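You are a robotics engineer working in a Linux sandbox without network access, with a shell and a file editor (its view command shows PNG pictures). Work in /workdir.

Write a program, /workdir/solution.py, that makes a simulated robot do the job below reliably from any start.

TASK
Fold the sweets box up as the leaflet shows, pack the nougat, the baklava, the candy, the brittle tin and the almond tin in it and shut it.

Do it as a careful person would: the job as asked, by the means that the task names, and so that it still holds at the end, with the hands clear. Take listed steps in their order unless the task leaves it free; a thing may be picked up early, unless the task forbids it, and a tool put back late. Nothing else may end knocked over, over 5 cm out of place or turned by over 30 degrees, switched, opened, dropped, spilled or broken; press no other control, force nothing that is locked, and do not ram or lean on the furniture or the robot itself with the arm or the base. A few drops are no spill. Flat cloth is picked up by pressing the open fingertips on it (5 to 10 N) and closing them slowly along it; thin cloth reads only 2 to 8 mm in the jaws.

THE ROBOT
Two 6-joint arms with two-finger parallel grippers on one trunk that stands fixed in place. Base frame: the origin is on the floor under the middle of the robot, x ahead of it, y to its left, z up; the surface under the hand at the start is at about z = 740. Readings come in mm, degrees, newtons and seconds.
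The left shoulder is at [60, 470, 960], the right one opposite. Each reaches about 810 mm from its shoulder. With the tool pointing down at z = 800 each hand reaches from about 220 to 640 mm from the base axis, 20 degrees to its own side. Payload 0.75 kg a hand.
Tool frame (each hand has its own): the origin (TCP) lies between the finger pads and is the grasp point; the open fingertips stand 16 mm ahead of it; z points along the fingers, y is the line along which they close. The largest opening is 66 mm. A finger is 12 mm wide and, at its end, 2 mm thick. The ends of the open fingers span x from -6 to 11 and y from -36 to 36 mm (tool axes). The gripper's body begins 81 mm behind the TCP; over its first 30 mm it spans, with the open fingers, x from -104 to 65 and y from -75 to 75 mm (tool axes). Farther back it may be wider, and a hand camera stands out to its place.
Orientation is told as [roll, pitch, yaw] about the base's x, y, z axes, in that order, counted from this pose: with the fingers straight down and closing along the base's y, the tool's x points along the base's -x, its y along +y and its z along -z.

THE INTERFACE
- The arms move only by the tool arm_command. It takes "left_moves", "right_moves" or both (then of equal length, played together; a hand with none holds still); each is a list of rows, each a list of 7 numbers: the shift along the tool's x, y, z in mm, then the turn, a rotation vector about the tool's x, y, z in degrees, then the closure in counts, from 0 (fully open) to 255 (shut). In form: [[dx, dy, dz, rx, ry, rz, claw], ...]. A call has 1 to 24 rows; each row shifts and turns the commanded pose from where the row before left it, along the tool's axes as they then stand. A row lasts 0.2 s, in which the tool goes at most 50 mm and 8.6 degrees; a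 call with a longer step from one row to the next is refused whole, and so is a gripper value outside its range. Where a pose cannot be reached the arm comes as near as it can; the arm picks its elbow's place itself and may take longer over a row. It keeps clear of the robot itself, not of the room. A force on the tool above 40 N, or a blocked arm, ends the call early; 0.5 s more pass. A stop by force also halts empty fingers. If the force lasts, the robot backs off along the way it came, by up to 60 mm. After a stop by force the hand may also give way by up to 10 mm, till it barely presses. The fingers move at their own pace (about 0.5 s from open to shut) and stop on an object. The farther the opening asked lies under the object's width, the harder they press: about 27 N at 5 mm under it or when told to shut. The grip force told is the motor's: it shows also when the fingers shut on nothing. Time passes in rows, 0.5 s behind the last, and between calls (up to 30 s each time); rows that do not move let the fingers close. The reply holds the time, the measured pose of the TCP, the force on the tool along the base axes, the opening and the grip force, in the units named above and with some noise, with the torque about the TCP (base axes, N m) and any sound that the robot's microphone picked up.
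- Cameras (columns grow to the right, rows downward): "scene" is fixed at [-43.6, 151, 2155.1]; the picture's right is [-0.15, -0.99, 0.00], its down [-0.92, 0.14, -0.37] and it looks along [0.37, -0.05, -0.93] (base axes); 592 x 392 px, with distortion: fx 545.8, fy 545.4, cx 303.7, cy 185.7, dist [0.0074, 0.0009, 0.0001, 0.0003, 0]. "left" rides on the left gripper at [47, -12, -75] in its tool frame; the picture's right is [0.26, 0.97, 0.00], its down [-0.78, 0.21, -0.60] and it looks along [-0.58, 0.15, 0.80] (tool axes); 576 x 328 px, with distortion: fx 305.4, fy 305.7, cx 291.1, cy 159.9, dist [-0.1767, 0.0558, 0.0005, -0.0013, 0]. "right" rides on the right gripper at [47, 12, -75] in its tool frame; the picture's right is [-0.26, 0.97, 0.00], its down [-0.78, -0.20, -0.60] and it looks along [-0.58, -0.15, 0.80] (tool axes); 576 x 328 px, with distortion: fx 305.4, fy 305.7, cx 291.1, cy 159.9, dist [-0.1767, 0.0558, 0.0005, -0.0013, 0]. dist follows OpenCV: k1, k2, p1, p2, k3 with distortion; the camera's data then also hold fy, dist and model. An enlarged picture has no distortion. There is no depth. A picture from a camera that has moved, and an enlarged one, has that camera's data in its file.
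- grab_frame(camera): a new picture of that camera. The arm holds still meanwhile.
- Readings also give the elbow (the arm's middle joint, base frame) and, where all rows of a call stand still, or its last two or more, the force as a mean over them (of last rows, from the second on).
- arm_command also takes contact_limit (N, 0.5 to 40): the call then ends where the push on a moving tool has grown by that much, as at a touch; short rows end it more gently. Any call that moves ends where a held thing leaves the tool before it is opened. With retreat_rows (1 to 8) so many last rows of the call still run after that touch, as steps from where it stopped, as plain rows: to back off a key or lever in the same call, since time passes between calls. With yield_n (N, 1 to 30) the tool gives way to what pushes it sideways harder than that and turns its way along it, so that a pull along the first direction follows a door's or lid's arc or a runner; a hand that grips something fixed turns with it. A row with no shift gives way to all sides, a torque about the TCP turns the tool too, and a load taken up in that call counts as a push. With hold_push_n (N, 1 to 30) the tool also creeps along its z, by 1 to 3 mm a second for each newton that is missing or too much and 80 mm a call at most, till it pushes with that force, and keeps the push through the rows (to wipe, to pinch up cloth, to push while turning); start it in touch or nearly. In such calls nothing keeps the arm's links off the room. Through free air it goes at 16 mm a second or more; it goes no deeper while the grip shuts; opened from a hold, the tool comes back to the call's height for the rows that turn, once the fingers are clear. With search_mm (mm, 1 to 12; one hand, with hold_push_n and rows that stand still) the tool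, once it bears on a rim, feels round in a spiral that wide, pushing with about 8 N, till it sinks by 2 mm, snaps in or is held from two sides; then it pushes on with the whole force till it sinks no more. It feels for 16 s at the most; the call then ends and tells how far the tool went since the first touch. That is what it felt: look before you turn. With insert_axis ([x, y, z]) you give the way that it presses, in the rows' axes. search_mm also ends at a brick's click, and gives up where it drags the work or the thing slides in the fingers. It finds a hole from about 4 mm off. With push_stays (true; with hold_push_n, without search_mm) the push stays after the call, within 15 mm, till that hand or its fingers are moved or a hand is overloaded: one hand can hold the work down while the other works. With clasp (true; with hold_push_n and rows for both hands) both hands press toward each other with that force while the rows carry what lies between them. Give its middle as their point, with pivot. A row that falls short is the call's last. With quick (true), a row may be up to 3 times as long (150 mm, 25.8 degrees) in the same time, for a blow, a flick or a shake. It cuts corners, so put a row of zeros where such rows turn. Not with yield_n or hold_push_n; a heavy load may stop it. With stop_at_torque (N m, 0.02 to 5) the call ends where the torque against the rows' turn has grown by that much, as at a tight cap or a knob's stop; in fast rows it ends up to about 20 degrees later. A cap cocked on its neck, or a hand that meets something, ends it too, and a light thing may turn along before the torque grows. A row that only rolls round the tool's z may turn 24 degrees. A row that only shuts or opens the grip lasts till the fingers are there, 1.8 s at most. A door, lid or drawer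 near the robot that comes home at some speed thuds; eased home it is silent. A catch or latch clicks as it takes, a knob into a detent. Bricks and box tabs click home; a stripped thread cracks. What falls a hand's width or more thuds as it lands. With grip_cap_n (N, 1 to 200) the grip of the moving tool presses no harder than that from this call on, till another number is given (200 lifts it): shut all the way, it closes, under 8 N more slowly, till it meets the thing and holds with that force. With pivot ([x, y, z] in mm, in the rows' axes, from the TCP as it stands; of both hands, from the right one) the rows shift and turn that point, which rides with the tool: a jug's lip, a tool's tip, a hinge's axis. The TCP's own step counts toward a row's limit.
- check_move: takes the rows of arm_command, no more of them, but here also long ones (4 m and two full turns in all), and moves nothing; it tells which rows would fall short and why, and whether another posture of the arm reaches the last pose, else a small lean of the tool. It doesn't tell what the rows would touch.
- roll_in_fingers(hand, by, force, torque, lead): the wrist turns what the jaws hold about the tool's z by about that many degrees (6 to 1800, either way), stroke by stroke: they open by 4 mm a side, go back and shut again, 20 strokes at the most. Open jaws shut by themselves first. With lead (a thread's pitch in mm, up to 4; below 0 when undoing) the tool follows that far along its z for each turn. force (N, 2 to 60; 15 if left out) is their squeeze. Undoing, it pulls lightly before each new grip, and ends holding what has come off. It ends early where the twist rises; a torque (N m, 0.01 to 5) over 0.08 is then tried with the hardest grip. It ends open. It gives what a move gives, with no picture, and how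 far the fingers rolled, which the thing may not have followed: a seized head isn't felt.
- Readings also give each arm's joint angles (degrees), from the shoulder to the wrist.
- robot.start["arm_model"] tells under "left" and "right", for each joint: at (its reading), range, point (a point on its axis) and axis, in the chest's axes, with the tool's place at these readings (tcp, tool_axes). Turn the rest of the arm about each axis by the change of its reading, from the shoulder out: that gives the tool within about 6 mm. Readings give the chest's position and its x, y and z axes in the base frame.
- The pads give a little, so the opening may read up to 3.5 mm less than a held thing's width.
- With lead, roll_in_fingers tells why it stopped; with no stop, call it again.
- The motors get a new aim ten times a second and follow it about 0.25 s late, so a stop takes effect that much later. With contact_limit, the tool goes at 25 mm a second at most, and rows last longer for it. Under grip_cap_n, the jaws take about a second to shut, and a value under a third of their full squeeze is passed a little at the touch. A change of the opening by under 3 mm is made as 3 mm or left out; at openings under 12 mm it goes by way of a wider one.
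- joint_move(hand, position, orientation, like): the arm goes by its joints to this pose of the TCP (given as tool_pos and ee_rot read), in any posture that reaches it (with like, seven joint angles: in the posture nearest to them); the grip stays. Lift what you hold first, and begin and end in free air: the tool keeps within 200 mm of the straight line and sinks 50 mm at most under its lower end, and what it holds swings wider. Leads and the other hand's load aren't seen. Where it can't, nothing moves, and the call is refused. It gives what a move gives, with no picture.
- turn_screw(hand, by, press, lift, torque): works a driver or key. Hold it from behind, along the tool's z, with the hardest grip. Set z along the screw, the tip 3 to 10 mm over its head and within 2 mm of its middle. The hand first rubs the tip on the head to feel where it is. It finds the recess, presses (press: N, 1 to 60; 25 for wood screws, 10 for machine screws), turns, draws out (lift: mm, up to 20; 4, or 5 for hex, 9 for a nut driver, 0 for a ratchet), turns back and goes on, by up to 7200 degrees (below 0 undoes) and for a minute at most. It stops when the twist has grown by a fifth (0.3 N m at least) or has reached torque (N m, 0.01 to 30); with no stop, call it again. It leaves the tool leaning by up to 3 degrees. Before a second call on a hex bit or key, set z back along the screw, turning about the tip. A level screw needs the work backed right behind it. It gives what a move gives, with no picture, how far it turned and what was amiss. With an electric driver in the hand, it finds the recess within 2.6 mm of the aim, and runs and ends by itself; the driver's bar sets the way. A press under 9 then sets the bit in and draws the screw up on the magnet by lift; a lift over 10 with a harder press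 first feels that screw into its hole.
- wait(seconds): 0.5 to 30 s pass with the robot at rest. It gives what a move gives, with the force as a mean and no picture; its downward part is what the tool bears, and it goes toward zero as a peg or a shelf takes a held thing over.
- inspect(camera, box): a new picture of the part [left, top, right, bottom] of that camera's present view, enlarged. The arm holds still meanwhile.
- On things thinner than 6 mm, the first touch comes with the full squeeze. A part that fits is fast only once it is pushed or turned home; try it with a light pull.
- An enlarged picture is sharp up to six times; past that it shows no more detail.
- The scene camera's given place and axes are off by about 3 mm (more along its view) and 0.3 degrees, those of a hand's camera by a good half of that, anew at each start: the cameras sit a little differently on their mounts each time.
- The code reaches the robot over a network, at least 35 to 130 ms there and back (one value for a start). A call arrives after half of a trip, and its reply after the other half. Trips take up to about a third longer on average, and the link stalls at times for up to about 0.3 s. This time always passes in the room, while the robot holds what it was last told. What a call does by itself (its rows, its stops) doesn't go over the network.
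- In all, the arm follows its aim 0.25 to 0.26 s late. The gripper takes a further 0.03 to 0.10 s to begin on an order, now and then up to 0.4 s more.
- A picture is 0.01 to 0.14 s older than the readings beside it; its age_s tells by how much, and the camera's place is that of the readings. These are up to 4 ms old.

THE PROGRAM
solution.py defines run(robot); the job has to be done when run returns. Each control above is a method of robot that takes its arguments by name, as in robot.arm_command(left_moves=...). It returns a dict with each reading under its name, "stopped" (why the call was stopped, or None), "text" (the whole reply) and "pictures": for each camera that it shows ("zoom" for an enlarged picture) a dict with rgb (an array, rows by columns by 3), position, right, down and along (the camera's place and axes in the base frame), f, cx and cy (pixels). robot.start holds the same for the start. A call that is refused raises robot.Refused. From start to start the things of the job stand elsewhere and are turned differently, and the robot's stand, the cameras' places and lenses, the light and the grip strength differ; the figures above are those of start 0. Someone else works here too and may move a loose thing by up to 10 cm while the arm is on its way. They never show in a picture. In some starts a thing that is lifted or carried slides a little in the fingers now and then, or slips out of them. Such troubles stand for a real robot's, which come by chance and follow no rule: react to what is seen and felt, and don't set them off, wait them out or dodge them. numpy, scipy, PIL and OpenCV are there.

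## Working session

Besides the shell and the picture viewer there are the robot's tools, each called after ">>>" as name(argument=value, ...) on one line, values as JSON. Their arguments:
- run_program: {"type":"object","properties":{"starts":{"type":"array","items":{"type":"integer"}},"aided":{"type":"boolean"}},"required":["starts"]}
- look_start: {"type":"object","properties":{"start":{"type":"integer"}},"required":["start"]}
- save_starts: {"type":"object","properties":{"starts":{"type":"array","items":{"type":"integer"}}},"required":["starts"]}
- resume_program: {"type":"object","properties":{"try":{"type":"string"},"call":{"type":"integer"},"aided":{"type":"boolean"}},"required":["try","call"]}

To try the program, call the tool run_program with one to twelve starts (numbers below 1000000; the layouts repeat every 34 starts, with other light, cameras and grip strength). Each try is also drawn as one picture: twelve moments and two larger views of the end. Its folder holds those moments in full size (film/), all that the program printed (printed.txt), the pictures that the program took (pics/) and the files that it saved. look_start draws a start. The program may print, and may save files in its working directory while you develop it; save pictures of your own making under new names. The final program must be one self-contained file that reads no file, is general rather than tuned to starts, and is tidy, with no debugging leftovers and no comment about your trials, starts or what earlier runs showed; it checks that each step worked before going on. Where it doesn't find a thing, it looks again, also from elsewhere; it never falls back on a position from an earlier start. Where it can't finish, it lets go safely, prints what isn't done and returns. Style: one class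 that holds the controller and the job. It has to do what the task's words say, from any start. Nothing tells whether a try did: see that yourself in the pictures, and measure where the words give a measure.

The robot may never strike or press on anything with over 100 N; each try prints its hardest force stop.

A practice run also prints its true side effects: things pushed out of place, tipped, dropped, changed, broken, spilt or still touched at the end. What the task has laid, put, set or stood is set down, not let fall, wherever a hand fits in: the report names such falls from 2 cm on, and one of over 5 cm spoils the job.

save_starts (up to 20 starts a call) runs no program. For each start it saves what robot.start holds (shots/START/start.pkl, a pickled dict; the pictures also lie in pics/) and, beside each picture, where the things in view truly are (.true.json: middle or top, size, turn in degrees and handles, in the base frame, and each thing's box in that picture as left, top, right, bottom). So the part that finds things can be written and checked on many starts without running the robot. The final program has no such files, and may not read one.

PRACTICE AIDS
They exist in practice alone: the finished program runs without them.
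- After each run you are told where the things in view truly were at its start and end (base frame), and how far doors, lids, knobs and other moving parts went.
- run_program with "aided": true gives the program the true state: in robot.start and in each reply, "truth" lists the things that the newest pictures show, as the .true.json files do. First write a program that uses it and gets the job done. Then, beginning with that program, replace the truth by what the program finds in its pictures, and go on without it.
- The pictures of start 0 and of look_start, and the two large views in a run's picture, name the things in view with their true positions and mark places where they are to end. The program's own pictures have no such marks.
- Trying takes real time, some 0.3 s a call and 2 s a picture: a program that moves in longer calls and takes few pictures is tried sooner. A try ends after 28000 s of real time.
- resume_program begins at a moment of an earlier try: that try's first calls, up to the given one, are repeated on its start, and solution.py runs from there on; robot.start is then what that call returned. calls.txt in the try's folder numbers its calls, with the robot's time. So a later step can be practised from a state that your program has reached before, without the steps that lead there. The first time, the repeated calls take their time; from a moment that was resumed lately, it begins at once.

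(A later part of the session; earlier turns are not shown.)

>>> run_program(starts=[68,69,70,71,72,73,74,23,82,85,86,89], aided=true)

```text
start 68: the program ran to its end; ended at 1975 s after 1095 calls; force stops 0; side effects: none; picture: runs/061_start68/film.png
truly, at the start (base frame, mm): sweets box middle [482.0, -75.0, 741.0], turned 25.0 degrees; nougat middle [338.0, 371.0, 750.0], turned -142.0 degrees; sweets box inside top [481.0, -74.0, 743.0], turned 25.0 degrees; baklava middle [515.0, 290.0, 750.0], turned 128.0 degrees; brittle tin middle [419.0, -350.0, 750.0], turned 176.0 degrees; almond tin middle [504.0, -422.0, 750.0], turned 51.0 degrees; sweets box left front ear middle [431.0, -221.0, 741.0], turned to -0.0 degrees (shut 90.0, open 0.0); sweets box left side middle [383.0, -122.0, 741.0], turned to 0.0 degrees (shut 90.0, open 0.0); sweets box front wall middle [529.0, -174.0, 741.0], turned to -0.0 degrees (shut 90.0, open 0.0); sweets box lid flap middle [348.0, 207.0, 741.0], turned to 0.0 degrees (shut 90.0, open 0.0); sweets box wall top middle [541.0, -200.0, 741.0], turned to -0.0 degrees (shut 90.0, open 0.0); sweets box lid middle [391.0, 118.0, 741.0], turned to 0.0 degrees (shut 90.0, open 0.0); sweets box left lid wing middle [300.0, 78.0, 741.0], turned to 0.0 degrees (shut 90.0, open 0.0); sweets box inner wall middle [553.0, -225.0, 741.0], turned to -0.0 degrees (shut 90.0, open 0.0); sweets box left back ear middle [337.0, -24.0, 741.0], turned to 0.0 degrees (shut 90.0, open 0.0); sweets box right lid wing middle [479.0, 163.0, 741.0], turned to 0.0 degrees (shut 90.0, open 0.0)
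truly, at the end (base frame, mm): sweets box middle [392.0, -6.0, 741.0], turned 1.0 degrees; nougat middle [342.0, 17.0, 753.0], turned -91.0 degrees; sweets box inside top [392.0, -5.0, 743.0], turned 1.0 degrees; baklava middle [389.0, 20.0, 753.0], turned 91.0 degrees; candy middle [434.0, 21.0, 753.0], turned 90.0 degrees; brittle tin middle [360.0, -44.0, 753.0], turned -119.0 degrees; almond tin middle [422.0, -43.0, 753.0], turned 116.0 degrees; sweets box wall top middle [394.0, -87.0, 792.0], turned to 77.8 degrees (shut 90.0, open 0.0); sweets box right front ear middle [448.0, -86.0, 767.0], turned to 89.6 degrees (shut 90.0, open 0.0); sweets box front wall middle [394.0, -91.0, 767.0], turned to 89.6 degrees (shut 90.0, open 0.0); sweets box inner wall middle [393.0, -83.0, 768.0], turned to 101.2 degrees (shut 90.0, open 0.0); sweets box lid middle [391.0, -1.0, 788.0], turned to 92.6 degrees (shut 90.0, open 0.0); sweets box right side middle [476.0, -4.0, 767.0], turned to 89.5 degrees (shut 90.0, open 0.0); sweets box right lid wing middle [470.0, -2.0, 769.0], turned to 93.0 degrees (shut 90.0, open 0.0); sweets box right back ear middle [446.0, 76.0, 767.0], turned to 89.6 degrees (shut 90.0, open 0.0); sweets box back wall middle [390.0, 78.0, 767.0], turned to 89.8 degrees (shut 90.0, open 0.0)
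truly, parts that move: sweets box left front ear turns from 90 (shut) to 0 (open) degrees: -0 at the start, -16 to 137.8 on the way, 89.6 at the end; sweets box left side turns from 90 (shut) to 0 (open) degrees: 0 at the start, 0 to 142 on the way, 89.5 at the end; sweets box front wall turns from 90 (shut) to 0 (open) degrees: -0 at the start, -0.2 to 91 on the way, 89.6 at the end; sweets box lid flap turns from 90 (shut) to 0 (open) degrees: 0 at the start, 0 to 137.1 on the way, 87.6 at the end; sweets box wall top turns from 90 (shut) to 0 (open) degrees: -0 at the start, -0.2 to 79.4 on the way, 77.8 at the end; sweets box lid turns from 90 (shut) to 0 (open) degrees: 0 at the start, -0.6 to 92.6 on the way, 92.6 at the end; sweets box left lid wing turns from 90 (shut) to 0 (open) degrees: 0 at the start, 0 to 148.1 on the way, 87.9 at the end; sweets box inner wall turns from 90 (shut) to 0 (open) degrees: -0 at the start, -0 to 123.5 on the way, 101.2 at the end

start 69: the program ran to its end; ended at 1752 s after 1025 calls; force stops 0; side effects: none; picture: runs/061_start69/film.png
truly, at the start (base frame, mm): sweets box middle [428.0, -40.0, 741.0], turned -3.0 degrees; nougat middle [507.0, 357.0, 750.0], turned 92.0 degrees; sweets box inside top [428.0, -38.0, 743.0], turned -3.0 degrees; baklava middle [657.0, 304.0, 750.0], turned 46.0 degrees; candy middle [648.0, 418.0, 750.0], turned -111.0 degrees; brittle tin middle [354.0, -309.0, 750.0], turned -163.0 degrees; almond tin middle [518.0, -294.0, 750.0], turned -60.0 degrees; sweets box left lid wing middle [341.0, 182.0, 741.0], turned to 0.0 degrees (shut 90.0, open 0.0); sweets box left back ear middle [325.0, 74.0, 741.0], turned to 0.0 degrees (shut 90.0, open 0.0);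 sweets box lid middle [440.0, 173.0, 741.0], turned to 0.0 degrees (shut 90.0, open 0.0); sweets box back wall middle [434.0, 69.0, 741.0], turned to -0.0 degrees (shut 90.0, open 0.0); sweets box left side middle [319.0, -34.0, 741.0], turned to 0.0 degrees (shut 90.0, open 0.0); sweets box lid flap middle [445.0, 272.0, 741.0], turned to 0.0 degrees (shut 90.0, open 0.0); sweets box left front ear middle [313.0, -144.0, 741.0], turned to -0.0 degrees (shut 90.0, open 0.0); sweets box right lid wing middle [539.0, 170.0, 741.0], turned to 0.0 degrees (shut 90.0, open 0.0); sweets box right back ear middle [543.0, 62.0, 741.0], turned to 0.0 degrees (shut 90.0, open 0.0)
truly, at the end (base frame, mm): sweets box middle [395.0, -7.0, 741.0], turned -1.0 degrees; nougat middle [347.0, 20.0, 753.0], turned 87.0 degrees; sweets box inside top [395.0, -5.0, 743.0], turned -1.0 degrees; baklava middle [397.0, 18.0, 753.0], turned 89.0 degrees; candy middle [443.0, 18.0, 753.0], turned -91.0 degrees; brittle tin middle [360.0, -47.0, 753.0], turned -109.0 degrees; almond tin middle [427.0, -45.0, 753.0], turned 4.0 degrees; sweets box wall top middle [394.0, -88.0, 792.0], turned to 78.5 degrees (shut 90.0, open 0.0); sweets box front wall middle [394.0, -91.0, 767.0], turned to 89.6 degrees (shut 90.0, open 0.0); sweets box lid flap middle [394.0, -79.0, 773.0], turned to 87.6 degrees (shut 90.0, open 0.0); sweets box inner wall middle [394.0, -84.0, 768.0], turned to 100.5 degrees (shut 90.0, open 0.0); sweets box lid middle [396.0, 1.0, 792.0], turned to 92.0 degrees (shut 90.0, open 0.0); sweets box right lid wing middle [476.0, -4.0, 773.0], turned to 87.9 degrees (shut 90.0, open 0.0); sweets box right side middle [480.0, -8.0, 767.0], turned to 89.5 degrees (shut 90.0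, open 0.0); sweets box back wall middle [397.0, 79.0, 767.0], turned to 87.4 degrees (shut 90.0, open 0.0); sweets box right back ear middle [453.0, 73.0, 767.0], turned to 89.4 degrees (shut 90.0, open 0.0)
truly, parts that move: sweets box left lid wing turns from 90 (shut) to 0 (open) degrees: 0 at the start, 0 to 149.4 on the way, 88.7 at the end; sweets box left back ear turns from 90 (shut) to 0 (open) degrees: 0 at the start, -15.1 to 142.3 on the way, 89.4 at the end; sweets box lid turns from 90 (shut) to 0 (open) degrees: 0 at the start, -0.6 to 92.3 on the way, 92 at the end; sweets box back wall turns from 90 (shut) to 0 (open) degrees: -0 at the start, -1.3 to 90.4 on the way, 87.4 at the end; sweets box left side turns from 90 (shut) to 0 (open) degrees: 0 at the start, 0 to 141.8 on the way, 89.5 at the end; sweets box lid flap turns from 90 (shut) to 0 (open) degrees: 0 at the start, 0 to 132.5 on the way, 87.6 at the end; sweets box left front ear turns from 90 (shut) to 0 (open) degrees: -0 at the start, -15.2 to 139.1 on the way, 89.6 at the end; sweets box right lid wing turns from 90 (shut) to 0 (open) degrees: 0 at the start, 0 to 148.2 on the way, 87.9 at the end

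start 70: the program ran to its end; ended at 2083 s after 1089 calls; force stops 0; side effects: none; picture: runs/061_start70/film.png
truly, at the start (base frame, mm): sweets box middle [303.0, -140.0, 741.0], turned 3.0 degrees; nougat middle [383.0, 300.0, 750.0], turned -71.0 degrees; sweets box inside top [302.0, -139.0, 743.0], turned 3.0 degrees; baklava middle [519.0, 355.0, 750.0], turned -150.0 degrees; candy middle [454.0, 217.0, 750.0], turned -14.0 degrees; brittle tin middle [315.0, -461.0, 750.0], turned -64.0 degrees; sweets box right front ear middle [418.0, -244.0, 741.0], turned to -0.0 degrees (shut 90.0, open 0.0); sweets box front wall middle [309.0, -250.0, 741.0], turned to -0.0 degrees (shut 90.0, open 0.0); sweets box wall top middle [311.0, -278.0, 741.0], turned to -0.0 degrees (shut 90.0, open 0.0); sweets box right side middle [412.0, -134.0, 741.0], turned to 0.0 degrees (shut 90.0, open 0.0); sweets box lid middle [290.0, 72.0, 741.0], turned to 0.0 degrees (shut 90.0, open 0.0); sweets box lid flap middle [284.0, 172.0, 741.0], turned to 0.0 degrees (shut 90.0, open 0.0); sweets box right lid wing middle [388.0, 82.0, 741.0], turned to 0.0 degrees (shut 90.0, open 0.0); sweets box inner wall middle [312.0, -306.0, 741.0], turned to -0.0 degrees (shut 90.0, open 0.0); sweets box left lid wing middle [191.0, 70.0, 741.0], turned to 0.0 degrees (shut 90.0, open 0.0); sweets box left front ear middle [200.0, -257.0, 741.0], turned to -0.0 degrees (shut 90.0, open 0.0)
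truly, at the end (base frame, mm): sweets box middle [398.0, -12.0, 741.0], turned -1.0 degrees; nougat middle [346.0, 16.0, 753.0], turned -92.0 degrees; sweets box inside top [398.0, -10.0, 743.0], turned -1.0 degrees; baklava middle [396.0, 13.0, 753.0], turned -91.0 degrees; candy middle [445.0, 13.0, 753.0], turned 88.0 degrees; brittle tin middle [366.0, -46.0, 753.0], turned -17.0 degrees; almond tin middle [426.0, -51.0, 753.0], turned -1.0 degrees; sweets box wall top middle [397.0, -93.0, 792.0], turned to 75.8 degrees (shut 90.0, open 0.0); sweets box front wall middle [397.0, -96.0, 767.0], turned to 89.6 degrees (shut 90.0, open 0.0); sweets box inner wall middle [397.0, -89.0, 768.0], turned to 103.1 degrees (shut 90.0, open 0.0); sweets box lid middle [398.0, -7.0, 788.0], turned to 92.5 degrees (shut 90.0, open 0.0); sweets box right side middle [482.0, -13.0, 767.0], turned to 89.5 degrees (shut 90.0, open 0.0); sweets box right lid wing middle [478.0, -10.0, 769.0], turned to 89.2 degrees (shut 90.0, open 0.0); sweets box right back ear middle [455.0, 69.0, 767.0], turned to 89.6 degrees (shut 90.0, open 0.0); sweets box back wall middle [399.0, 73.0, 767.0], turned to 89.9 degrees (shut 90.0, open 0.0); box leaflet middle [742.0, -104.0, 873.0], turned -95.0 degrees
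truly, parts that move: sweets box right front ear turns from 90 (shut) to 0 (open) degrees: -0 at the start, -16.5 to 142 on the way, 89.6 at the end; sweets box front wall turns from 90 (shut) to 0 (open) degrees: -0 at the start, -0.3 to 91 on the way, 89.6 at the end; sweets box wall top turns from 90 (shut) to 0 (open) degrees: -0 at the start, -0.2 to 82.4 on the way, 75.8 at the end; sweets box right side turns from 90 (shut) to 0 (open) degrees: 0 at the start, 0 to 142.2 on the way, 89.5 at the end; sweets box lid turns from 90 (shut) to 0 (open) degrees: 0 at the start, -0.2 to 92.5 on the way, 92.5 at the end; sweets box lid flap turns from 90 (shut) to 0 (open) degrees: 0 at the start, 0 to 137.4 on the way, 87.7 at the end; sweets box right lid wing turns from 90 (shut) to 0 (open) degrees: 0 at the start, 0 to 150.5 on the way, 89.2 at the end; sweets box inner wall turns from 90 (shut) to 0 (open) degrees: -0 at the start, -0.2 to 123.5 on the way, 103.1 at the end

start 71: the program ran to its end; ended at 771 s after 402 calls; force stops 1, the hardest at 40 N; side effects: gift box roll is still touched; picture: runs/061_start71/film.png
truly, at the start (base frame, mm): sweets box middle [423.0, -103.0, 741.0], turned 21.0 degrees; nougat middle [331.0, 434.0, 750.0], turned 170.0 degrees; sweets box inside top [422.0, -101.0, 743.0], turned 21.0 degrees; baklava middle [628.0, 374.0, 750.0], turned 176.0 degrees; candy middle [586.0, 287.0, 750.0], turned -53.0 degrees; brittle tin middle [580.0, -418.0, 750.0], turned 142.0 degrees; almond tin middle [492.0, -411.0, 750.0], turned 4.0 degrees; sweets box lid flap middle [311.0, 189.0, 741.0], turned to 0.0 degrees (shut 90.0, open 0.0); sweets box left side middle [321.0, -142.0, 741.0],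 turned to 0.0 degrees (shut 90.0, open 0.0); sweets box right lid wing middle [438.0, 135.0, 741.0], turned to 0.0 degrees (shut 90.0, open 0.0); sweets box left front ear middle [360.0, -244.0, 741.0], turned to -0.0 degrees (shut 90.0, open 0.0); sweets box front wall middle [462.0, -205.0, 741.0], turned to -0.0 degrees (shut 90.0, open 0.0); sweets box lid middle [347.0, 96.0, 741.0], turned to -0.0 degrees (shut 90.0, open 0.0); sweets box wall top middle [472.0, -231.0, 741.0], turned to -0.0 degrees (shut 90.0, open 0.0); sweets box inner wall middle [482.0, -258.0, 741.0], turned to -0.0 degrees (shut 90.0, open 0.0); sweets box left back ear middle [282.0, -40.0, 741.0], turned to 0.0 degrees (shut 90.0, open 0.0)
truly, at the end (base frame, mm): sweets box middle [432.0, 133.0, 937.0], turned -123.0 degrees; nougat middle [331.0, 434.0, 750.0], turned 170.0 degrees; sweets box inside top [432.0, 131.0, 938.0], turned -123.0 degrees; baklava middle [628.0, 374.0, 750.0], turned 176.0 degrees; candy middle [586.0, 287.0, 750.0], turned -53.0 degrees; brittle tin middle [580.0, -418.0, 750.0], turned 142.0 degrees; almond tin middle [492.0, -411.0, 750.0], turned 4.0 degrees; sweets box wall top middle [342.0, 160.0, 957.0], turned to 71.6 degrees (shut 90.0, open 0.0); sweets box left front ear middle [376.0, 202.0, 985.0], turned to 89.6 degrees (shut 90.0, open 0.0); sweets box inner wall middle [359.0, 170.0, 944.0], turned to 107.2 degrees (shut 90.0, open 0.0); sweets box front wall middle [356.0, 176.0, 941.0], turned to 89.8 degrees (shut 90.0, open 0.0); sweets box left side middle [445.0, 163.0, 1019.0], turned to 89.0 degrees (shut 90.0, open 0.0); sweets box right front ear middle [339.0, 145.0, 898.0], turned to 89.6 degrees (shut 90.0, open 0.0);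 sweets box right side middle [388.0, 76.0, 886.0], turned to 89.0 degrees (shut 90.0, open 0.0); sweets box left back ear middle [524.0, 90.0, 1034.0], turned to -0.8 degrees (shut 90.0, open 0.0); sweets box back wall middle [511.0, 59.0, 952.0], turned to -0.9 degrees (shut 90.0, open 0.0)
truly, parts that move: sweets box lid flap turns from 90 (shut) to 0 (open) degrees: 0 at the start, 0 to 0.2 on the way, 0.2 at the end; sweets box left side turns from 90 (shut) to 0 (open) degrees: 0 at the start, 0 to 139.7 on the way, 89 at the end; sweets box right lid wing turns from 90 (shut) to 0 (open) degrees: 0 at the start, 0 to 1.4 on the way, 1.3 at the end; sweets box left front ear turns from 90 (shut) to 0 (open) degrees: -0 at the start, -10.6 to 139 on the way, 89.6 at the end; sweets box front wall turns from 90 (shut) to 0 (open) degrees: -0 at the start, -0.2 to 90.8 on the way, 89.8 at the end; sweets box lid turns from 90 (shut) to 0 (open) degrees: -0 at the start, -0.1 to -0 on the way, -0 at the end; sweets box wall top turns from 90 (shut) to 0 (open) degrees: -0 at the start, -0.1 to 83.6 on the way, 71.6 at the end; sweets box inner wall turns from 90 (shut) to 0 (open) degrees: -0 at the start, -0 to 123.2 on the way, 107.2 at the end

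start 72: the program ran to its end; ended at 1846 s after 1018 calls; force stops 0; side effects: none; picture: runs/061_start72/film.png
truly, at the start (base frame, mm): sweets box middle [414.0, -98.0, 741.0], turned 27.0 degrees; nougat middle [386.0, 256.0, 750.0], turned -177.0 degrees; sweets box inside top [414.0, -96.0, 743.0], turned 27.0 degrees; baklava middle [591.0, 215.0, 750.0], turned 97.0 degrees; candy middle [352.0, 359.0, 750.0], turned -146.0 degrees; brittle tin middle [602.0, -431.0, 750.0], turned 141.0 degrees; almond tin middle [373.0, -366.0, 750.0], turned 87.0 degrees; sweets box left front ear middle [367.0, -245.0, 741.0], turned to -0.0 degrees (shut 90.0, open 0.0); sweets box left side middle [317.0, -147.0, 741.0], turned to 0.0 degrees (shut 90.0, open 0.0); sweets box front wall middle [464.0, -195.0, 741.0], turned to -0.0 degrees (shut 90.0, open 0.0); sweets box wall top middle [477.0, -220.0, 741.0], turned to -0.0 degrees (shut 90.0, open 0.0); sweets box inner wall middle [490.0, -245.0, 741.0], turned to -0.0 degrees (shut 90.0, open 0.0); sweets box lid middle [317.0, 92.0, 741.0], turned to -0.0 degrees (shut 90.0, open 0.0); sweets box left lid wing middle [228.0, 50.0, 741.0], turned to 0.0 degrees (shut 90.0, open 0.0); sweets box lid flap middle [272.0, 181.0, 741.0], turned to 0.0 degrees (shut 90.0, open 0.0); sweets box left back ear middle [268.0, -50.0, 741.0], turned to 0.0 degrees (shut 90.0, open 0.0)
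truly, at the end (base frame, mm): sweets box middle [391.0, -11.0, 741.0], turned 2.0 degrees; nougat middle [341.0, 15.0, 753.0], turned 92.0 degrees; sweets box inside top [391.0, -9.0, 743.0], turned 2.0 degrees; baklava middle [390.0, 13.0, 753.0], turned 91.0 degrees; candy middle [435.0, 18.0, 753.0], turned 91.0 degrees; brittle tin middle [360.0, -51.0, 753.0], turned -137.0 degrees; almond tin middle [422.0, -47.0, 753.0], turned 131.0 degrees; sweets box wall top middle [394.0, -92.0, 792.0], turned to 77.2 degrees (shut 90.0, open 0.0); sweets box front wall middle [394.0, -95.0, 767.0], turned to 89.6 degrees (shut 90.0, open 0.0); sweets box inner wall middle [394.0, -88.0, 768.0], turned to 101.8 degrees (shut 90.0, open 0.0); sweets box lid middle [391.0, -4.0, 788.0], turned to 94.7 degrees (shut 90.0, open 0.0); sweets box right side middle [475.0, -8.0, 767.0], turned to 89.7 degrees (shut 90.0, open 0.0); sweets box right lid wing middle [471.0, -3.0, 769.0], turned to 89.2 degrees (shut 90.0, open 0.0); sweets box right back ear middle [444.0, 72.0, 767.0], turned to 89.8 degrees (shut 90.0, open 0.0); sweets box back wall middle [388.0, 74.0, 767.0], turned to 87.6 degrees (shut 90.0, open 0.0); sweets box left side middle [307.0, -14.0, 767.0], turned to 89.7 degrees (shut 90.0, open 0.0)
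truly, parts that move: sweets box left front ear turns from 90 (shut) to 0 (open) degrees: -0 at the start, -11.3 to 138.4 on the way, 89.6 at the end; sweets box left side turns from 90 (shut) to 0 (open) degrees: 0 at the start, 0 to 140 on the way, 89.7 at the end; sweets box front wall turns from 90 (shut) to 0 (open) degrees: -0 at the start, -1 to 91.3 on the way, 89.6 at the end; sweets box wall top turns from 90 (shut) to 0 (open) degrees: -0 at the start, -2.7 to 81 on the way, 77.2 at the end; sweets box inner wall turns from 90 (shut) to 0 (open) degrees: -0 at the start, -0 to 123.5 on the way, 101.8 at the end; sweets box lid turns from 90 (shut) to 0 (open) degrees: -0 at the start, -0.5 to 94.7 on the way, 94.7 at the end; sweets box left lid wing turns from 90 (shut) to 0 (open) degrees: 0 at the start, 0 to 150.9 on the way, 89.3 at the end; sweets box lid flap turns from 90 (shut) to 0 (open) degrees: 0 at the start, 0 to 131.4 on the way, 85.1 at the end

start 73: the program ran to its end; ended at 2189 s after 1148 calls; force stops 0; side effects: none; picture: runs/061_start73/film.png
truly, at the start (base frame, mm): sweets box middle [478.0, 0.0, 741.0], turned 15.0 degrees; nougat middle [563.0, 474.0, 750.0], turned 143.0 degrees; sweets box inside top [477.0, 2.0, 743.0], turned 15.0 degrees; baklava middle [387.0, 409.0, 750.0], turned 61.0 degrees; candy middle [654.0, 238.0, 750.0], turned 67.0 degrees; brittle tin middle [634.0, -243.0, 750.0], turned 42.0 degrees; almond tin middle [565.0, -384.0, 750.0], turned 97.0 degrees; sweets box left side middle [372.0, -29.0, 741.0], turned to 0.0 degrees (shut 90.0, open 0.0); sweets box left front ear middle [401.0, -135.0, 741.0], turned to -0.0 degrees (shut 90.0, open 0.0); sweets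 box left lid wing middle [325.0, 183.0, 741.0], turned to 0.0 degrees (shut 90.0, open 0.0); sweets box left back ear middle [344.0, 76.0, 741.0], turned to 0.0 degrees (shut 90.0, open 0.0); sweets box lid middle [421.0, 206.0, 741.0], turned to 0.0 degrees (shut 90.0, open 0.0); sweets box back wall middle [449.0, 105.0, 741.0], turned to -0.0 degrees (shut 90.0, open 0.0); sweets box front wall middle [506.0, -105.0, 741.0], turned to -0.0 degrees (shut 90.0, open 0.0); sweets box wall top middle [514.0, -133.0, 741.0], turned to -0.0 degrees (shut 90.0, open 0.0); sweets box lid flap middle [395.0, 302.0, 741.0], turned to 0.0 degrees (shut 90.0, open 0.0)
truly, at the end (base frame, mm): sweets box middle [400.0, -7.0, 741.0], turned 3.0 degrees; nougat middle [349.0, 16.0, 753.0], turned 93.0 degrees; sweets box inside top [400.0, -5.0, 743.0], turned 3.0 degrees; baklava middle [398.0, 17.0, 753.0], turned 93.0 degrees; candy middle [445.0, 20.0, 753.0], turned 92.0 degrees; brittle tin middle [372.0, -44.0, 753.0], turned 107.0 degrees; almond tin middle [434.0, -40.0, 753.0], turned 147.0 degrees; sweets box wall top middle [404.0, -88.0, 793.0], turned to 73.8 degrees (shut 90.0, open 0.0); sweets box front wall middle [404.0, -91.0, 767.0], turned to 89.7 degrees (shut 90.0, open 0.0); sweets box lid flap middle [404.0, -80.0, 774.0], turned to 87.9 degrees (shut 90.0, open 0.0); sweets box inner wall middle [404.0, -84.0, 769.0], turned to 105.1 degrees (shut 90.0, open 0.0); sweets box lid middle [400.0, 0.0, 793.0], turned to 91.6 degrees (shut 90.0, open 0.0); sweets box right lid wing middle [479.0, 0.0, 774.0], turned to 92.1 degrees (shut 90.0, open 0.0); sweets box right side middle [484.0, -3.0, 767.0], turned to 89.5 degrees (shut 90.0, open 0.0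); sweets box right back ear middle [452.0, 76.0, 767.0], turned to 89.4 degrees (shut 90.0, open 0.0); sweets box back wall middle [396.0, 78.0, 767.0], turned to 87.4 degrees (shut 90.0, open 0.0)
truly, parts that move: sweets box left side turns from 90 (shut) to 0 (open) degrees: 0 at the start, 0 to 145.6 on the way, 89.5 at the end; sweets box left front ear turns from 90 (shut) to 0 (open) degrees: -0 at the start, -26.3 to 138.5 on the way, 89.6 at the end; sweets box left lid wing turns from 90 (shut) to 0 (open) degrees: 0 at the start, 0 to 150.8 on the way, 88.8 at the end; sweets box left back ear turns from 90 (shut) to 0 (open) degrees: 0 at the start, -26.2 to 139.4 on the way, 89.4 at the end; sweets box lid turns from 90 (shut) to 0 (open) degrees: 0 at the start, -1.2 to 92.4 on the way, 91.6 at the end; sweets box back wall turns from 90 (shut) to 0 (open) degrees: -0 at the start, -1.2 to 90.4 on the way, 87.4 at the end; sweets box front wall turns from 90 (shut) to 0 (open) degrees: -0 at the start, -0.2 to 90.8 on the way, 89.7 at the end; sweets box wall top turns from 90 (shut) to 0 (open) degrees: -0 at the start, -0.1 to 79.9 on the way, 73.8 at the end

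start 74: the program ran to its end; ended at 1744 s after 966 calls; force stops 0; side effects: none; picture: runs/061_start74/film.png
truly, at the start (base frame, mm): sweets box middle [399.0, -68.0, 741.0], turned 21.0 degrees; nougat middle [361.0, 519.0, 750.0], turned -159.0 degrees; sweets box inside top [398.0, -66.0, 743.0], turned 21.0 degrees; baklava middle [676.0, 336.0, 750.0], turned -5.0 degrees; candy middle [454.0, 353.0, 750.0], turned 44.0 degrees; brittle tin middle [434.0, -457.0, 750.0], turned 131.0 degrees; almond tin middle [477.0, -344.0, 750.0], turned 132.0 degrees; sweets box front wall middle [438.0, -170.0, 741.0], turned to -0.0 degrees (shut 90.0, open 0.0); sweets box wall top middle [449.0, -196.0, 741.0], turned to -0.0 degrees (shut 90.0, open 0.0); sweets box left side middle [297.0, -107.0, 741.0], turned to 0.0 degrees (shut 90.0, open 0.0); sweets box left front ear middle [337.0, -210.0, 741.0], turned to -0.0 degrees (shut 90.0, open 0.0); sweets box inner wall middle [459.0, -222.0, 741.0], turned to -0.0 degrees (shut 90.0, open 0.0); sweets box right side middle [500.0, -28.0, 741.0], turned to -0.0 degrees (shut 90.0, open 0.0); sweets box right front ear middle [540.0, -131.0, 741.0], turned to -0.0 degrees (shut 90.0, open 0.0); sweets box back wall middle [359.0, 34.0, 741.0], turned to -0.0 degrees (shut 90.0, open 0.0); sweets box left back ear middle [258.0, -6.0, 741.0], turned to 0.0 degrees (shut 90.0, open 0.0)
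truly, at the end (base frame, mm): sweets box middle [391.0, -13.0, 741.0], turned 1.0 degrees; nougat middle [340.0, 12.0, 753.0], turned -90.0 degrees; sweets box inside top [391.0, -12.0, 743.0], turned 1.0 degrees; baklava middle [390.0, 12.0, 753.0], turned -90.0 degrees; candy middle [435.0, 15.0, 753.0], turned -89.0 degrees; brittle tin middle [358.0, -54.0, 753.0], turned -136.0 degrees; almond tin middle [420.0, -51.0, 753.0], turned 170.0 degrees; sweets box wall top middle [392.0, -94.0, 792.0], turned to 76.2 degrees (shut 90.0, open 0.0); sweets box front wall middle [392.0, -98.0, 767.0], turned to 89.6 degrees (shut 90.0, open 0.0); sweets box lid flap middle [392.0, -86.0, 774.0], turned to 88.1 degrees (shut 90.0, open 0.0); sweets box inner wall middle [392.0, -91.0, 768.0], turned to 102.7 degrees (shut 90.0, open 0.0); sweets box lid middle [391.0, -6.0, 793.0], turned to 91.4 degrees (shut 90.0, open 0.0); sweets box right lid wing middle [470.0, -9.0, 774.0], turned to 89.6 degrees (shut 90.0, open 0.0); sweets box right side middle [475.0, -13.0, 767.0], turned to 89.5 degrees (shut 90.0, open 0.0); sweets box right back ear middle [446.0, 68.0, 767.0], turned to 89.4 degrees (shut 90.0, open 0.0); sweets box back wall middle [390.0, 72.0, 767.0], turned to 87.4 degrees (shut 90.0, open 0.0)
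truly, parts that move: sweets box front wall turns from 90 (shut) to 0 (open) degrees: -0 at the start, -0.2 to 90.7 on the way, 89.6 at the end; sweets box wall top turns from 90 (shut) to 0 (open) degrees: -0 at the start, -0.3 to 80.4 on the way, 76.2 at the end; sweets box left side turns from 90 (shut) to 0 (open) degrees: 0 at the start, 0 to 143.9 on the way, 89.5 at the end; sweets box left front ear turns from 90 (shut) to 0 (open) degrees: -0 at the start, -21.4 to 140.4 on the way, 89.6 at the end; sweets box inner wall turns from 90 (shut) to 0 (open) degrees: -0 at the start, -0 to 122.7 on the way, 102.7 at the end; sweets box right side turns from 90 (shut) to 0 (open) degrees: -0 at the start, -0 to 143.3 on the way, 89.5 at the end; sweets box right front ear turns from 90 (shut) to 0 (open) degrees: -0 at the start, -19.7 to 139.6 on the way, 89.6 at the end; sweets box back wall turns from 90 (shut) to 0 (open) degrees: -0 at the start, -0.7 to 90.5 on the way, 87.4 at the end

start 23: the program ran to its end; ended at 1941 s after 1093 calls; force stops 0; side effects: none; picture: runs/061_start23/film.png
truly, at the start (base frame, mm): sweets box middle [464.0, 49.0, 741.0], turned 13.0 degrees; nougat middle [429.0, 447.0, 750.0], turned 101.0 degrees; sweets box inside top [463.0, 51.0, 743.0], turned 13.0 degrees; baklava middle [572.0, 473.0, 750.0], turned -109.0 degrees; candy middle [666.0, 334.0, 750.0], turned 139.0 degrees; brittle tin middle [291.0, -439.0, 750.0], turned -58.0 degrees; almond tin middle [517.0, -294.0, 750.0], turned 86.0 degrees; sweets box lid middle [417.0, 257.0, 741.0], turned to 0.0 degrees (shut 90.0, open 0.0); sweets box lid flap middle [394.0, 354.0, 741.0], turned to 0.0 degrees (shut 90.0, open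 0.0); sweets box left lid wing middle [319.0, 239.0, 741.0], turned to 0.0 degrees (shut 90.0, open 0.0); sweets box left front ear middle [382.0, -82.0, 741.0], turned to -0.0 degrees (shut 90.0, open 0.0); sweets box right lid wing middle [512.0, 282.0, 741.0], turned to 0.0 degrees (shut 90.0, open 0.0); sweets box back wall middle [440.0, 156.0, 741.0], turned to -0.0 degrees (shut 90.0, open 0.0); sweets box left side middle [357.0, 25.0, 741.0], turned to 0.0 degrees (shut 90.0, open 0.0); sweets box left back ear middle [333.0, 131.0, 741.0], turned to 0.0 degrees (shut 90.0, open 0.0); sweets box right back ear middle [546.0, 180.0, 741.0], turned to 0.0 degrees (shut 90.0, open 0.0)
truly, at the end (base frame, mm): sweets box middle [392.0, -11.0, 741.0], turned 2.0 degrees; nougat middle [341.0, 11.0, 753.0], turned -89.0 degrees; sweets box inside top [392.0, -9.0, 743.0], turned 2.0 degrees; baklava middle [392.0, 12.0, 753.0], turned -87.0 degrees; candy middle [437.0, 16.0, 753.0], turned 91.0 degrees; brittle tin middle [361.0, -47.0, 753.0], turned -3.0 degrees; almond tin middle [425.0, -45.0, 753.0], turned 139.0 degrees; sweets box wall top middle [396.0, -92.0, 792.0], turned to 80.2 degrees (shut 90.0, open 0.0); sweets box front wall middle [396.0, -95.0, 767.0], turned to 89.5 degrees (shut 90.0, open 0.0); sweets box lid flap middle [395.0, -84.0, 773.0], turned to 87.8 degrees (shut 90.0, open 0.0); sweets box inner wall middle [396.0, -88.0, 768.0], turned to 98.9 degrees (shut 90.0, open 0.0); sweets box lid middle [392.0, -4.0, 793.0], turned to 91.8 degrees (shut 90.0, open 0.0); sweets box right lid wing middle [470.0, -4.0, 773.0], turned to 94.0 degrees (shut 90.0, open 0.0); sweets box right side middle [477.0, -8.0, 767.0], turned to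 89.5 degrees (shut 90.0, open 0.0); sweets box right back ear middle [445.0, 72.0, 767.0], turned to 89.4 degrees (shut 90.0, open 0.0); sweets box back wall middle [389.0, 74.0, 767.0], turned to 87.4 degrees (shut 90.0, open 0.0)
truly, parts that move: sweets box lid turns from 90 (shut) to 0 (open) degrees: 0 at the start, -0.3 to 92.4 on the way, 91.8 at the end; sweets box lid flap turns from 90 (shut) to 0 (open) degrees: 0 at the start, 0 to 138.9 on the way, 87.8 at the end; sweets box left lid wing turns from 90 (shut) to 0 (open) degrees: 0 at the start, 0 to 151.3 on the way, 88.4 at the end; sweets box left front ear turns from 90 (shut) to 0 (open) degrees: -0 at the start, -18.4 to 140.5 on the way, 89.6 at the end; sweets box right lid wing turns from 90 (shut) to 0 (open) degrees: 0 at the start, 0 to 158.9 on the way, 94 at the end; sweets box back wall turns from 90 (shut) to 0 (open) degrees: -0 at the start, -0.9 to 90.5 on the way, 87.4 at the end; sweets box left side turns from 90 (shut) to 0 (open) degrees: 0 at the start, 0 to 142.7 on the way, 89.5 at the end; sweets box left back ear turns from 90 (shut) to 0 (open) degrees: 0 at the start, -18.4 to 143.7 on the way, 89.4 at the end

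start 82: the program ran to its end; ended at 1812 s after 1000 calls; force stops 1, the hardest at 40 N; side effects: none; picture: runs/061_start82/film.png
truly, at the start (base frame, mm): sweets box middle [405.0, 50.0, 741.0], turned 173.0 degrees; nougat middle [522.0, 362.0, 750.0], turned 110.0 degrees; sweets box inside top [405.0, 48.0, 743.0], turned 173.0 degrees; baklava middle [693.0, 388.0, 750.0], turned -102.0 degrees; candy middle [303.0, 342.0, 750.0], turned 28.0 degrees; brittle tin middle [460.0, -336.0, 750.0], turned -134.0 degrees; almond tin middle [566.0, -322.0, 750.0], turned -179.0 degrees; sweets box back wall middle [391.0, -59.0, 741.0], turned to -0.0 degrees (shut 90.0, open 0.0); sweets box lid middle [379.0, -162.0, 741.0], turned to 0.0 degrees (shut 90.0, open 0.0); sweets box right lid wing middle [280.0, -153.0, 741.0], turned to 0.0 degrees (shut 90.0, open 0.0); sweets box right back ear middle [283.0, -45.0, 741.0], turned to 0.0 degrees (shut 90.0, open 0.0); sweets box wall top middle [422.0, 186.0, 741.0], turned to -0.0 degrees (shut 90.0, open 0.0); sweets box inner wall middle [425.0, 214.0, 741.0], turned to 0.0 degrees (shut 90.0, open 0.0); sweets box right front ear middle [310.0, 172.0, 741.0], turned to -0.0 degrees (shut 90.0, open 0.0); sweets box front wall middle [418.0, 158.0, 741.0], turned to -0.0 degrees (shut 90.0, open 0.0); sweets box left lid wing middle [476.0, -177.0, 741.0], turned to 0.0 degrees (shut 90.0, open 0.0)
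truly, at the end (base frame, mm): sweets box middle [395.0, 12.0, 741.0], turned 176.0 degrees; nougat middle [443.0, 31.0, 753.0], turned 86.0 degrees; sweets box inside top [395.0, 10.0, 743.0], turned 176.0 degrees; baklava middle [397.0, 31.0, 753.0], turned -97.0 degrees; candy middle [348.0, 39.0, 753.0], turned 86.0 degrees; brittle tin middle [423.0, -32.0, 753.0], turned -78.0 degrees; almond tin middle [360.0, -27.0, 753.0], turned -159.0 degrees; sweets box wall top middle [400.0, 93.0, 792.0], turned to 79.2 degrees (shut 90.0, open 0.0); sweets box front wall middle [401.0, 96.0, 767.0], turned to 89.5 degrees (shut 90.0, open 0.0); sweets box left front ear middle [455.0, 89.0, 767.0], turned to 89.6 degrees (shut 90.0, open 0.0); sweets box inner wall middle [400.0, 89.0, 768.0], turned to 99.8 degrees (shut 90.0, open 0.0); sweets box right front ear middle [346.0, 96.0, 767.0], turned to 89.6 degrees (shut 90.0, open 0.0); sweets box lid middle [394.0, 7.0, 788.0], turned to 92.5 degrees (shut 90.0, open 0.0); sweets box left side middle [479.0, 6.0, 767.0], turned to 89.5 degrees (shut 90.0, open 0.0); sweets box left lid wing middle [474.0, 4.0, 769.0], turned to 88.3 degrees (shut 90.0, open 0.0); sweets box left back ear middle [445.0, -73.0, 767.0], turned to 89.6 degrees (shut 90.0, open 0.0)
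truly, parts that move: sweets box back wall turns from 90 (shut) to 0 (open) degrees: -0 at the start, -0.6 to 90.5 on the way, 89.9 at the end; sweets box lid turns from 90 (shut) to 0 (open) degrees: 0 at the start, -0.6 to 92.5 on the way, 92.5 at the end; sweets box right lid wing turns from 90 (shut) to 0 (open) degrees: 0 at the start, 0 to 151.6 on the way, 89.3 at the end; sweets box right back ear turns from 90 (shut) to 0 (open) degrees: 0 at the start, -12.4 to 141.7 on the way, 89.6 at the end; sweets box wall top turns from 90 (shut) to 0 (open) degrees: -0 at the start, -0.2 to 79.6 on the way, 79.2 at the end; sweets box inner wall turns from 90 (shut) to 0 (open) degrees: 0 at the start, 0 to 122.7 on the way, 99.8 at the end; sweets box right front ear turns from 90 (shut) to 0 (open) degrees: -0 at the start, -12.4 to 140.1 on the way, 89.6 at the end; sweets box front wall turns from 90 (shut) to 0 (open) degrees: -0 at the start, -0.2 to 91.1 on the way, 89.5 at the end

start 85: the program ran to its end; ended at 1953 s after 1058 calls; force stops 0; side effects: none; picture: runs/061_start85/film.png
truly, at the start (base frame, mm): sweets box middle [511.0, -26.0, 742.0], turned 3.0 degrees; nougat middle [480.0, 487.0, 750.0], turned 3.0 degrees; sweets box inside top [511.0, -25.0, 743.0], turned 3.0 degrees; baklava middle [309.0, 462.0, 750.0], turned 65.0 degrees; candy middle [551.0, 417.0, 750.0], turned 12.0 degrees; brittle tin middle [384.0, -314.0, 750.0], turned 156.0 degrees; almond tin middle [539.0, -287.0, 750.0], turned 89.0 degrees; sweets box left side middle [402.0, -32.0, 742.0], turned to -0.0 degrees (shut 90.0, open 0.0); sweets box left front ear middle [408.0, -142.0, 742.0], turned to 0.0 degrees (shut 90.0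, open 0.0); sweets box left back ear middle [396.0, 76.0, 742.0], turned to 0.0 degrees (shut 90.0, open 0.0); sweets box left lid wing middle [401.0, 184.0, 741.0], turned to 0.0 degrees (shut 90.0, open 0.0); sweets box front wall middle [517.0, -135.0, 742.0], turned to 0.0 degrees (shut 90.0, open 0.0); sweets box lid middle [499.0, 187.0, 741.0], turned to 0.0 degrees (shut 90.0, open 0.0); sweets box lid flap middle [494.0, 286.0, 742.0], turned to -0.0 degrees (shut 90.0, open 0.0); sweets box back wall middle [505.0, 83.0, 742.0], turned to -0.0 degrees (shut 90.0, open 0.0); sweets box wall top middle [519.0, -164.0, 742.0], turned to 0.0 degrees (shut 90.0, open 0.0)
truly, at the end (base frame, mm): sweets box middle [389.0, -8.0, 741.0], turned 3.0 degrees; nougat middle [333.0, 15.0, 753.0], turned -88.0 degrees; sweets box inside top [389.0, -7.0, 743.0], turned 3.0 degrees; baklava middle [386.0, 18.0, 753.0], turned -87.0 degrees; candy middle [429.0, 20.0, 753.0], turned 93.0 degrees; brittle tin middle [358.0, -48.0, 753.0], turned -134.0 degrees; almond tin middle [422.0, -42.0, 753.0], turned 156.0 degrees; sweets box wall top middle [393.0, -89.0, 792.0], turned to 78.3 degrees (shut 90.0, open 0.0); sweets box front wall middle [393.0, -93.0, 767.0], turned to 89.6 degrees (shut 90.0, open 0.0); sweets box lid flap middle [393.0, -81.0, 772.0], turned to 87.5 degrees (shut 90.0, open 0.0); sweets box inner wall middle [393.0, -86.0, 768.0], turned to 100.7 degrees (shut 90.0, open 0.0); sweets box lid middle [389.0, -1.0, 792.0], turned to 92.1 degrees (shut 90.0, open 0.0); sweets box right lid wing middle [468.0, -1.0, 773.0], turned to 90.3 degrees (shut 90.0, open 0.0); sweets box right side middle [473.0, -5.0, 767.0], turned to 89.5 degrees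 (shut 90.0, open 0.0); sweets box right back ear middle [442.0, 75.0, 767.0], turned to 89.4 degrees (shut 90.0, open 0.0); sweets box back wall middle [385.0, 77.0, 767.0], turned to 87.4 degrees (shut 90.0, open 0.0)
truly, parts that move: sweets box left side turns from 90 (shut) to 0 (open) degrees: -0 at the start, -0 to 141 on the way, 89.5 at the end; sweets box left front ear turns from 90 (shut) to 0 (open) degrees: 0 at the start, -13.3 to 141.1 on the way, 89.6 at the end; sweets box left back ear turns from 90 (shut) to 0 (open) degrees: 0 at the start, -13.3 to 144.7 on the way, 89.4 at the end; sweets box left lid wing turns from 90 (shut) to 0 (open) degrees: 0 at the start, 0 to 150.3 on the way, 88.7 at the end; sweets box front wall turns from 90 (shut) to 0 (open) degrees: 0 at the start, -0.2 to 91.7 on the way, 89.6 at the end; sweets box lid turns from 90 (shut) to 0 (open) degrees: 0 at the start, -0.6 to 92.1 on the way, 92.1 at the end; sweets box lid flap turns from 90 (shut) to 0 (open) degrees: -0 at the start, -0 to 135.9 on the way, 87.5 at the end; sweets box back wall turns from 90 (shut) to 0 (open) degrees: -0 at the start, -0.3 to 90.5 on the way, 87.4 at the end

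start 86: the program ran to its end; ended at 1955 s after 1127 calls; force stops 0; side effects: none; picture: runs/061_start86/film.png
truly, at the start (base frame, mm): sweets box middle [324.0, 38.0, 741.0], turned 141.0 degrees; nougat middle [288.0, 317.0, 750.0], turned 46.0 degrees; sweets box inside top [323.0, 36.0, 743.0], turned 141.0 degrees; baklava middle [639.0, 360.0, 750.0], turned 114.0 degrees; candy middle [442.0, 332.0, 750.0], turned 8.0 degrees; brittle tin middle [257.0, -348.0, 750.0], turned 90.0 degrees; almond tin middle [534.0, -456.0, 750.0], turned 179.0 degrees; sweets box inner wall middle [427.0, 167.0, 741.0], turned to -0.0 degrees (shut 90.0, open 0.0); sweets box wall top middle [410.0, 145.0, 741.0], turned to -0.0 degrees (shut 90.0, open 0.0); sweets box right front ear middle [307.0, 192.0, 741.0], turned to -0.0 degrees (shut 90.0, open 0.0); sweets box front wall middle [392.0, 123.0, 741.0], turned to -0.0 degrees (shut 90.0, open 0.0); sweets box back wall middle [255.0, -48.0, 741.0], turned to -0.0 degrees (shut 90.0, open 0.0); sweets box left back ear middle [341.0, -115.0, 741.0], turned to 0.0 degrees (shut 90.0, open 0.0); sweets box lid middle [190.0, -129.0, 741.0], turned to -0.0 degrees (shut 90.0, open 0.0); sweets box left lid wing middle [265.0, -193.0, 741.0], turned to 0.0 degrees (shut 90.0, open 0.0); sweets box left front ear middle [477.0, 55.0, 741.0], turned to -0.0 degrees (shut 90.0, open 0.0)
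truly, at the end (base frame, mm): sweets box middle [392.0, 7.0, 741.0], turned -178.0 degrees; nougat middle [442.0, 33.0, 753.0], turned 90.0 degrees; sweets box inside top [392.0, 5.0, 743.0], turned -178.0 degrees; baklava middle [388.0, 25.0, 753.0], turned -88.0 degrees; candy middle [342.0, 23.0, 753.0], turned -89.0 degrees; brittle tin middle [424.0, -35.0, 753.0], turned 15.0 degrees; almond tin middle [360.0, -36.0, 753.0], turned -141.0 degrees; sweets box wall top middle [390.0, 88.0, 792.0], turned to 77.1 degrees (shut 90.0, open 0.0); sweets box front wall middle [390.0, 91.0, 767.0], turned to 89.6 degrees (shut 90.0, open 0.0); sweets box inner wall middle [390.0, 84.0, 768.0], turned to 101.8 degrees (shut 90.0, open 0.0); sweets box right front ear middle [335.0, 86.0, 767.0], turned to 89.6 degrees (shut 90.0, open 0.0); sweets box lid middle [393.0, 0.0, 791.0], turned to 92.6 degrees (shut 90.0, open 0.0); sweets box left lid wing middle [471.0, 6.0, 772.0], turned to 93.0 degrees (shut 90.0, open 0.0); sweets box left side middle [477.0, 10.0, 767.0], turned to 89.5 degrees (shut 90.0, open 0.0); sweets box back wall middle [395.0, -78.0, 767.0], turned to 87.5 degrees (shut 90.0, open 0.0); sweets box left back ear middle [451.0, -72.0, 767.0], turned to 89.4 degrees (shut 90.0, open 0.0)
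truly, parts that move: sweets box inner wall turns from 90 (shut) to 0 (open) degrees: -0 at the start, -0.2 to 124.5 on the way, 101.8 at the end; sweets box wall top turns from 90 (shut) to 0 (open) degrees: -0 at the start, -0 to 80.7 on the way, 77.1 at the end; sweets box right front ear turns from 90 (shut) to 0 (open) degrees: -0 at the start, -12.3 to 138.5 on the way, 89.6 at the end; sweets box front wall turns from 90 (shut) to 0 (open) degrees: -0 at the start, -0.2 to 91.3 on the way, 89.6 at the end; sweets box back wall turns from 90 (shut) to 0 (open) degrees: -0 at the start, -1.8 to 90.5 on the way, 87.5 at the end; sweets box left back ear turns from 90 (shut) to 0 (open) degrees: 0 at the start, -21.7 to 143.9 on the way, 89.4 at the end; sweets box lid turns from 90 (shut) to 0 (open) degrees: -0 at the start, -0.1 to 92.9 on the way, 92.6 at the end; sweets box left lid wing turns from 90 (shut) to 0 (open) degrees: 0 at the start, 0 to 156.2 on the way, 93 at the end

start 89: the program ran to its end; ended at 2043 s after 1096 calls; force stops 0; side effects: none; picture: runs/061_start89/film.png
truly, at the start (base frame, mm): sweets box middle [454.0, -133.0, 741.0], turned -3.0 degrees; nougat middle [440.0, 313.0, 750.0], turned -135.0 degrees; sweets box inside top [454.0, -131.0, 743.0], turned -3.0 degrees; baklava middle [630.0, 279.0, 750.0], turned -169.0 degrees; candy middle [294.0, 417.0, 750.0], turned 72.0 degrees; brittle tin middle [577.0, -354.0, 750.0], turned 4.0 degrees; almond tin middle [510.0, -441.0, 750.0], turned -147.0 degrees; sweets box left lid wing middle [365.0, 88.0, 741.0], turned to 0.0 degrees (shut 90.0, open 0.0); sweets box left front ear middle [340.0, -237.0, 741.0], turned to -0.0 degrees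 (shut 90.0, open 0.0); sweets box front wall middle [449.0, -242.0, 741.0], turned to -0.0 degrees (shut 90.0, open 0.0); sweets box wall top middle [447.0, -270.0, 741.0], turned to -0.0 degrees (shut 90.0, open 0.0); sweets box inner wall middle [446.0, -298.0, 741.0], turned to 0.0 degrees (shut 90.0, open 0.0); sweets box left side middle [345.0, -128.0, 741.0], turned to 0.0 degrees (shut 90.0, open 0.0); sweets box lid flap middle [468.0, 180.0, 741.0], turned to 0.0 degrees (shut 90.0, open 0.0); sweets box lid middle [464.0, 80.0, 741.0], turned to 0.0 degrees (shut 90.0, open 0.0); sweets box left back ear middle [350.0, -19.0, 741.0], turned to 0.0 degrees (shut 90.0, open 0.0)
truly, at the end (base frame, mm): sweets box middle [390.0, -9.0, 741.0], turned 0.0 degrees; nougat middle [338.0, 15.0, 753.0], turned 88.0 degrees; sweets box inside top [390.0, -8.0, 743.0], turned 0.0 degrees; baklava middle [389.0, 16.0, 753.0], turned -90.0 degrees; candy middle [436.0, 15.0, 753.0], turned -91.0 degrees; brittle tin middle [357.0, -48.0, 753.0], turned 56.0 degrees; almond tin middle [418.0, -48.0, 753.0], turned -73.0 degrees; sweets box wall top middle [390.0, -90.0, 792.0], turned to 78.9 degrees (shut 90.0, open 0.0); sweets box front wall middle [390.0, -94.0, 767.0], turned to 89.5 degrees (shut 90.0, open 0.0); sweets box inner wall middle [390.0, -87.0, 768.0], turned to 100.2 degrees (shut 90.0, open 0.0); sweets box lid middle [390.0, -2.0, 789.0], turned to 94.5 degrees (shut 90.0, open 0.0); sweets box right side middle [474.0, -9.0, 767.0], turned to 89.6 degrees (shut 90.0, open 0.0); sweets box right lid wing middle [469.0, -4.0, 769.0], turned to 91.2 degrees (shut 90.0, open 0.0); sweets box right back ear middle [445.0, 72.0, 767.0], turned to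 89.6 degrees (shut 90.0, open 0.0); sweets box back wall middle [389.0, 76.0, 767.0], turned to 87.6 degrees (shut 90.0, open 0.0); sweets box left side middle [306.0, -10.0, 767.0], turned to 89.6 degrees (shut 90.0, open 0.0)
truly, parts that move: sweets box left lid wing turns from 90 (shut) to 0 (open) degrees: 0 at the start, 0 to 155.3 on the way, 89.1 at the end; sweets box left front ear turns from 90 (shut) to 0 (open) degrees: -0 at the start, -13.5 to 139.7 on the way, 89.6 at the end; sweets box front wall turns from 90 (shut) to 0 (open) degrees: -0 at the start, -0.3 to 91.2 on the way, 89.5 at the end; sweets box wall top turns from 90 (shut) to 0 (open) degrees: -0 at the start, -0.5 to 80.3 on the way, 78.9 at the end; sweets box inner wall turns from 90 (shut) to 0 (open) degrees: 0 at the start, 0 to 123.5 on the way, 100.2 at the end; sweets box left side turns from 90 (shut) to 0 (open) degrees: 0 at the start, 0 to 141.1 on the way, 89.6 at the end; sweets box lid flap turns from 90 (shut) to 0 (open) degrees: 0 at the start, 0 to 136.3 on the way, 85.3 at the end; sweets box lid turns from 90 (shut) to 0 (open) degrees: 0 at the start, -0.6 to 94.5 on the way, 94.5 at the end
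```

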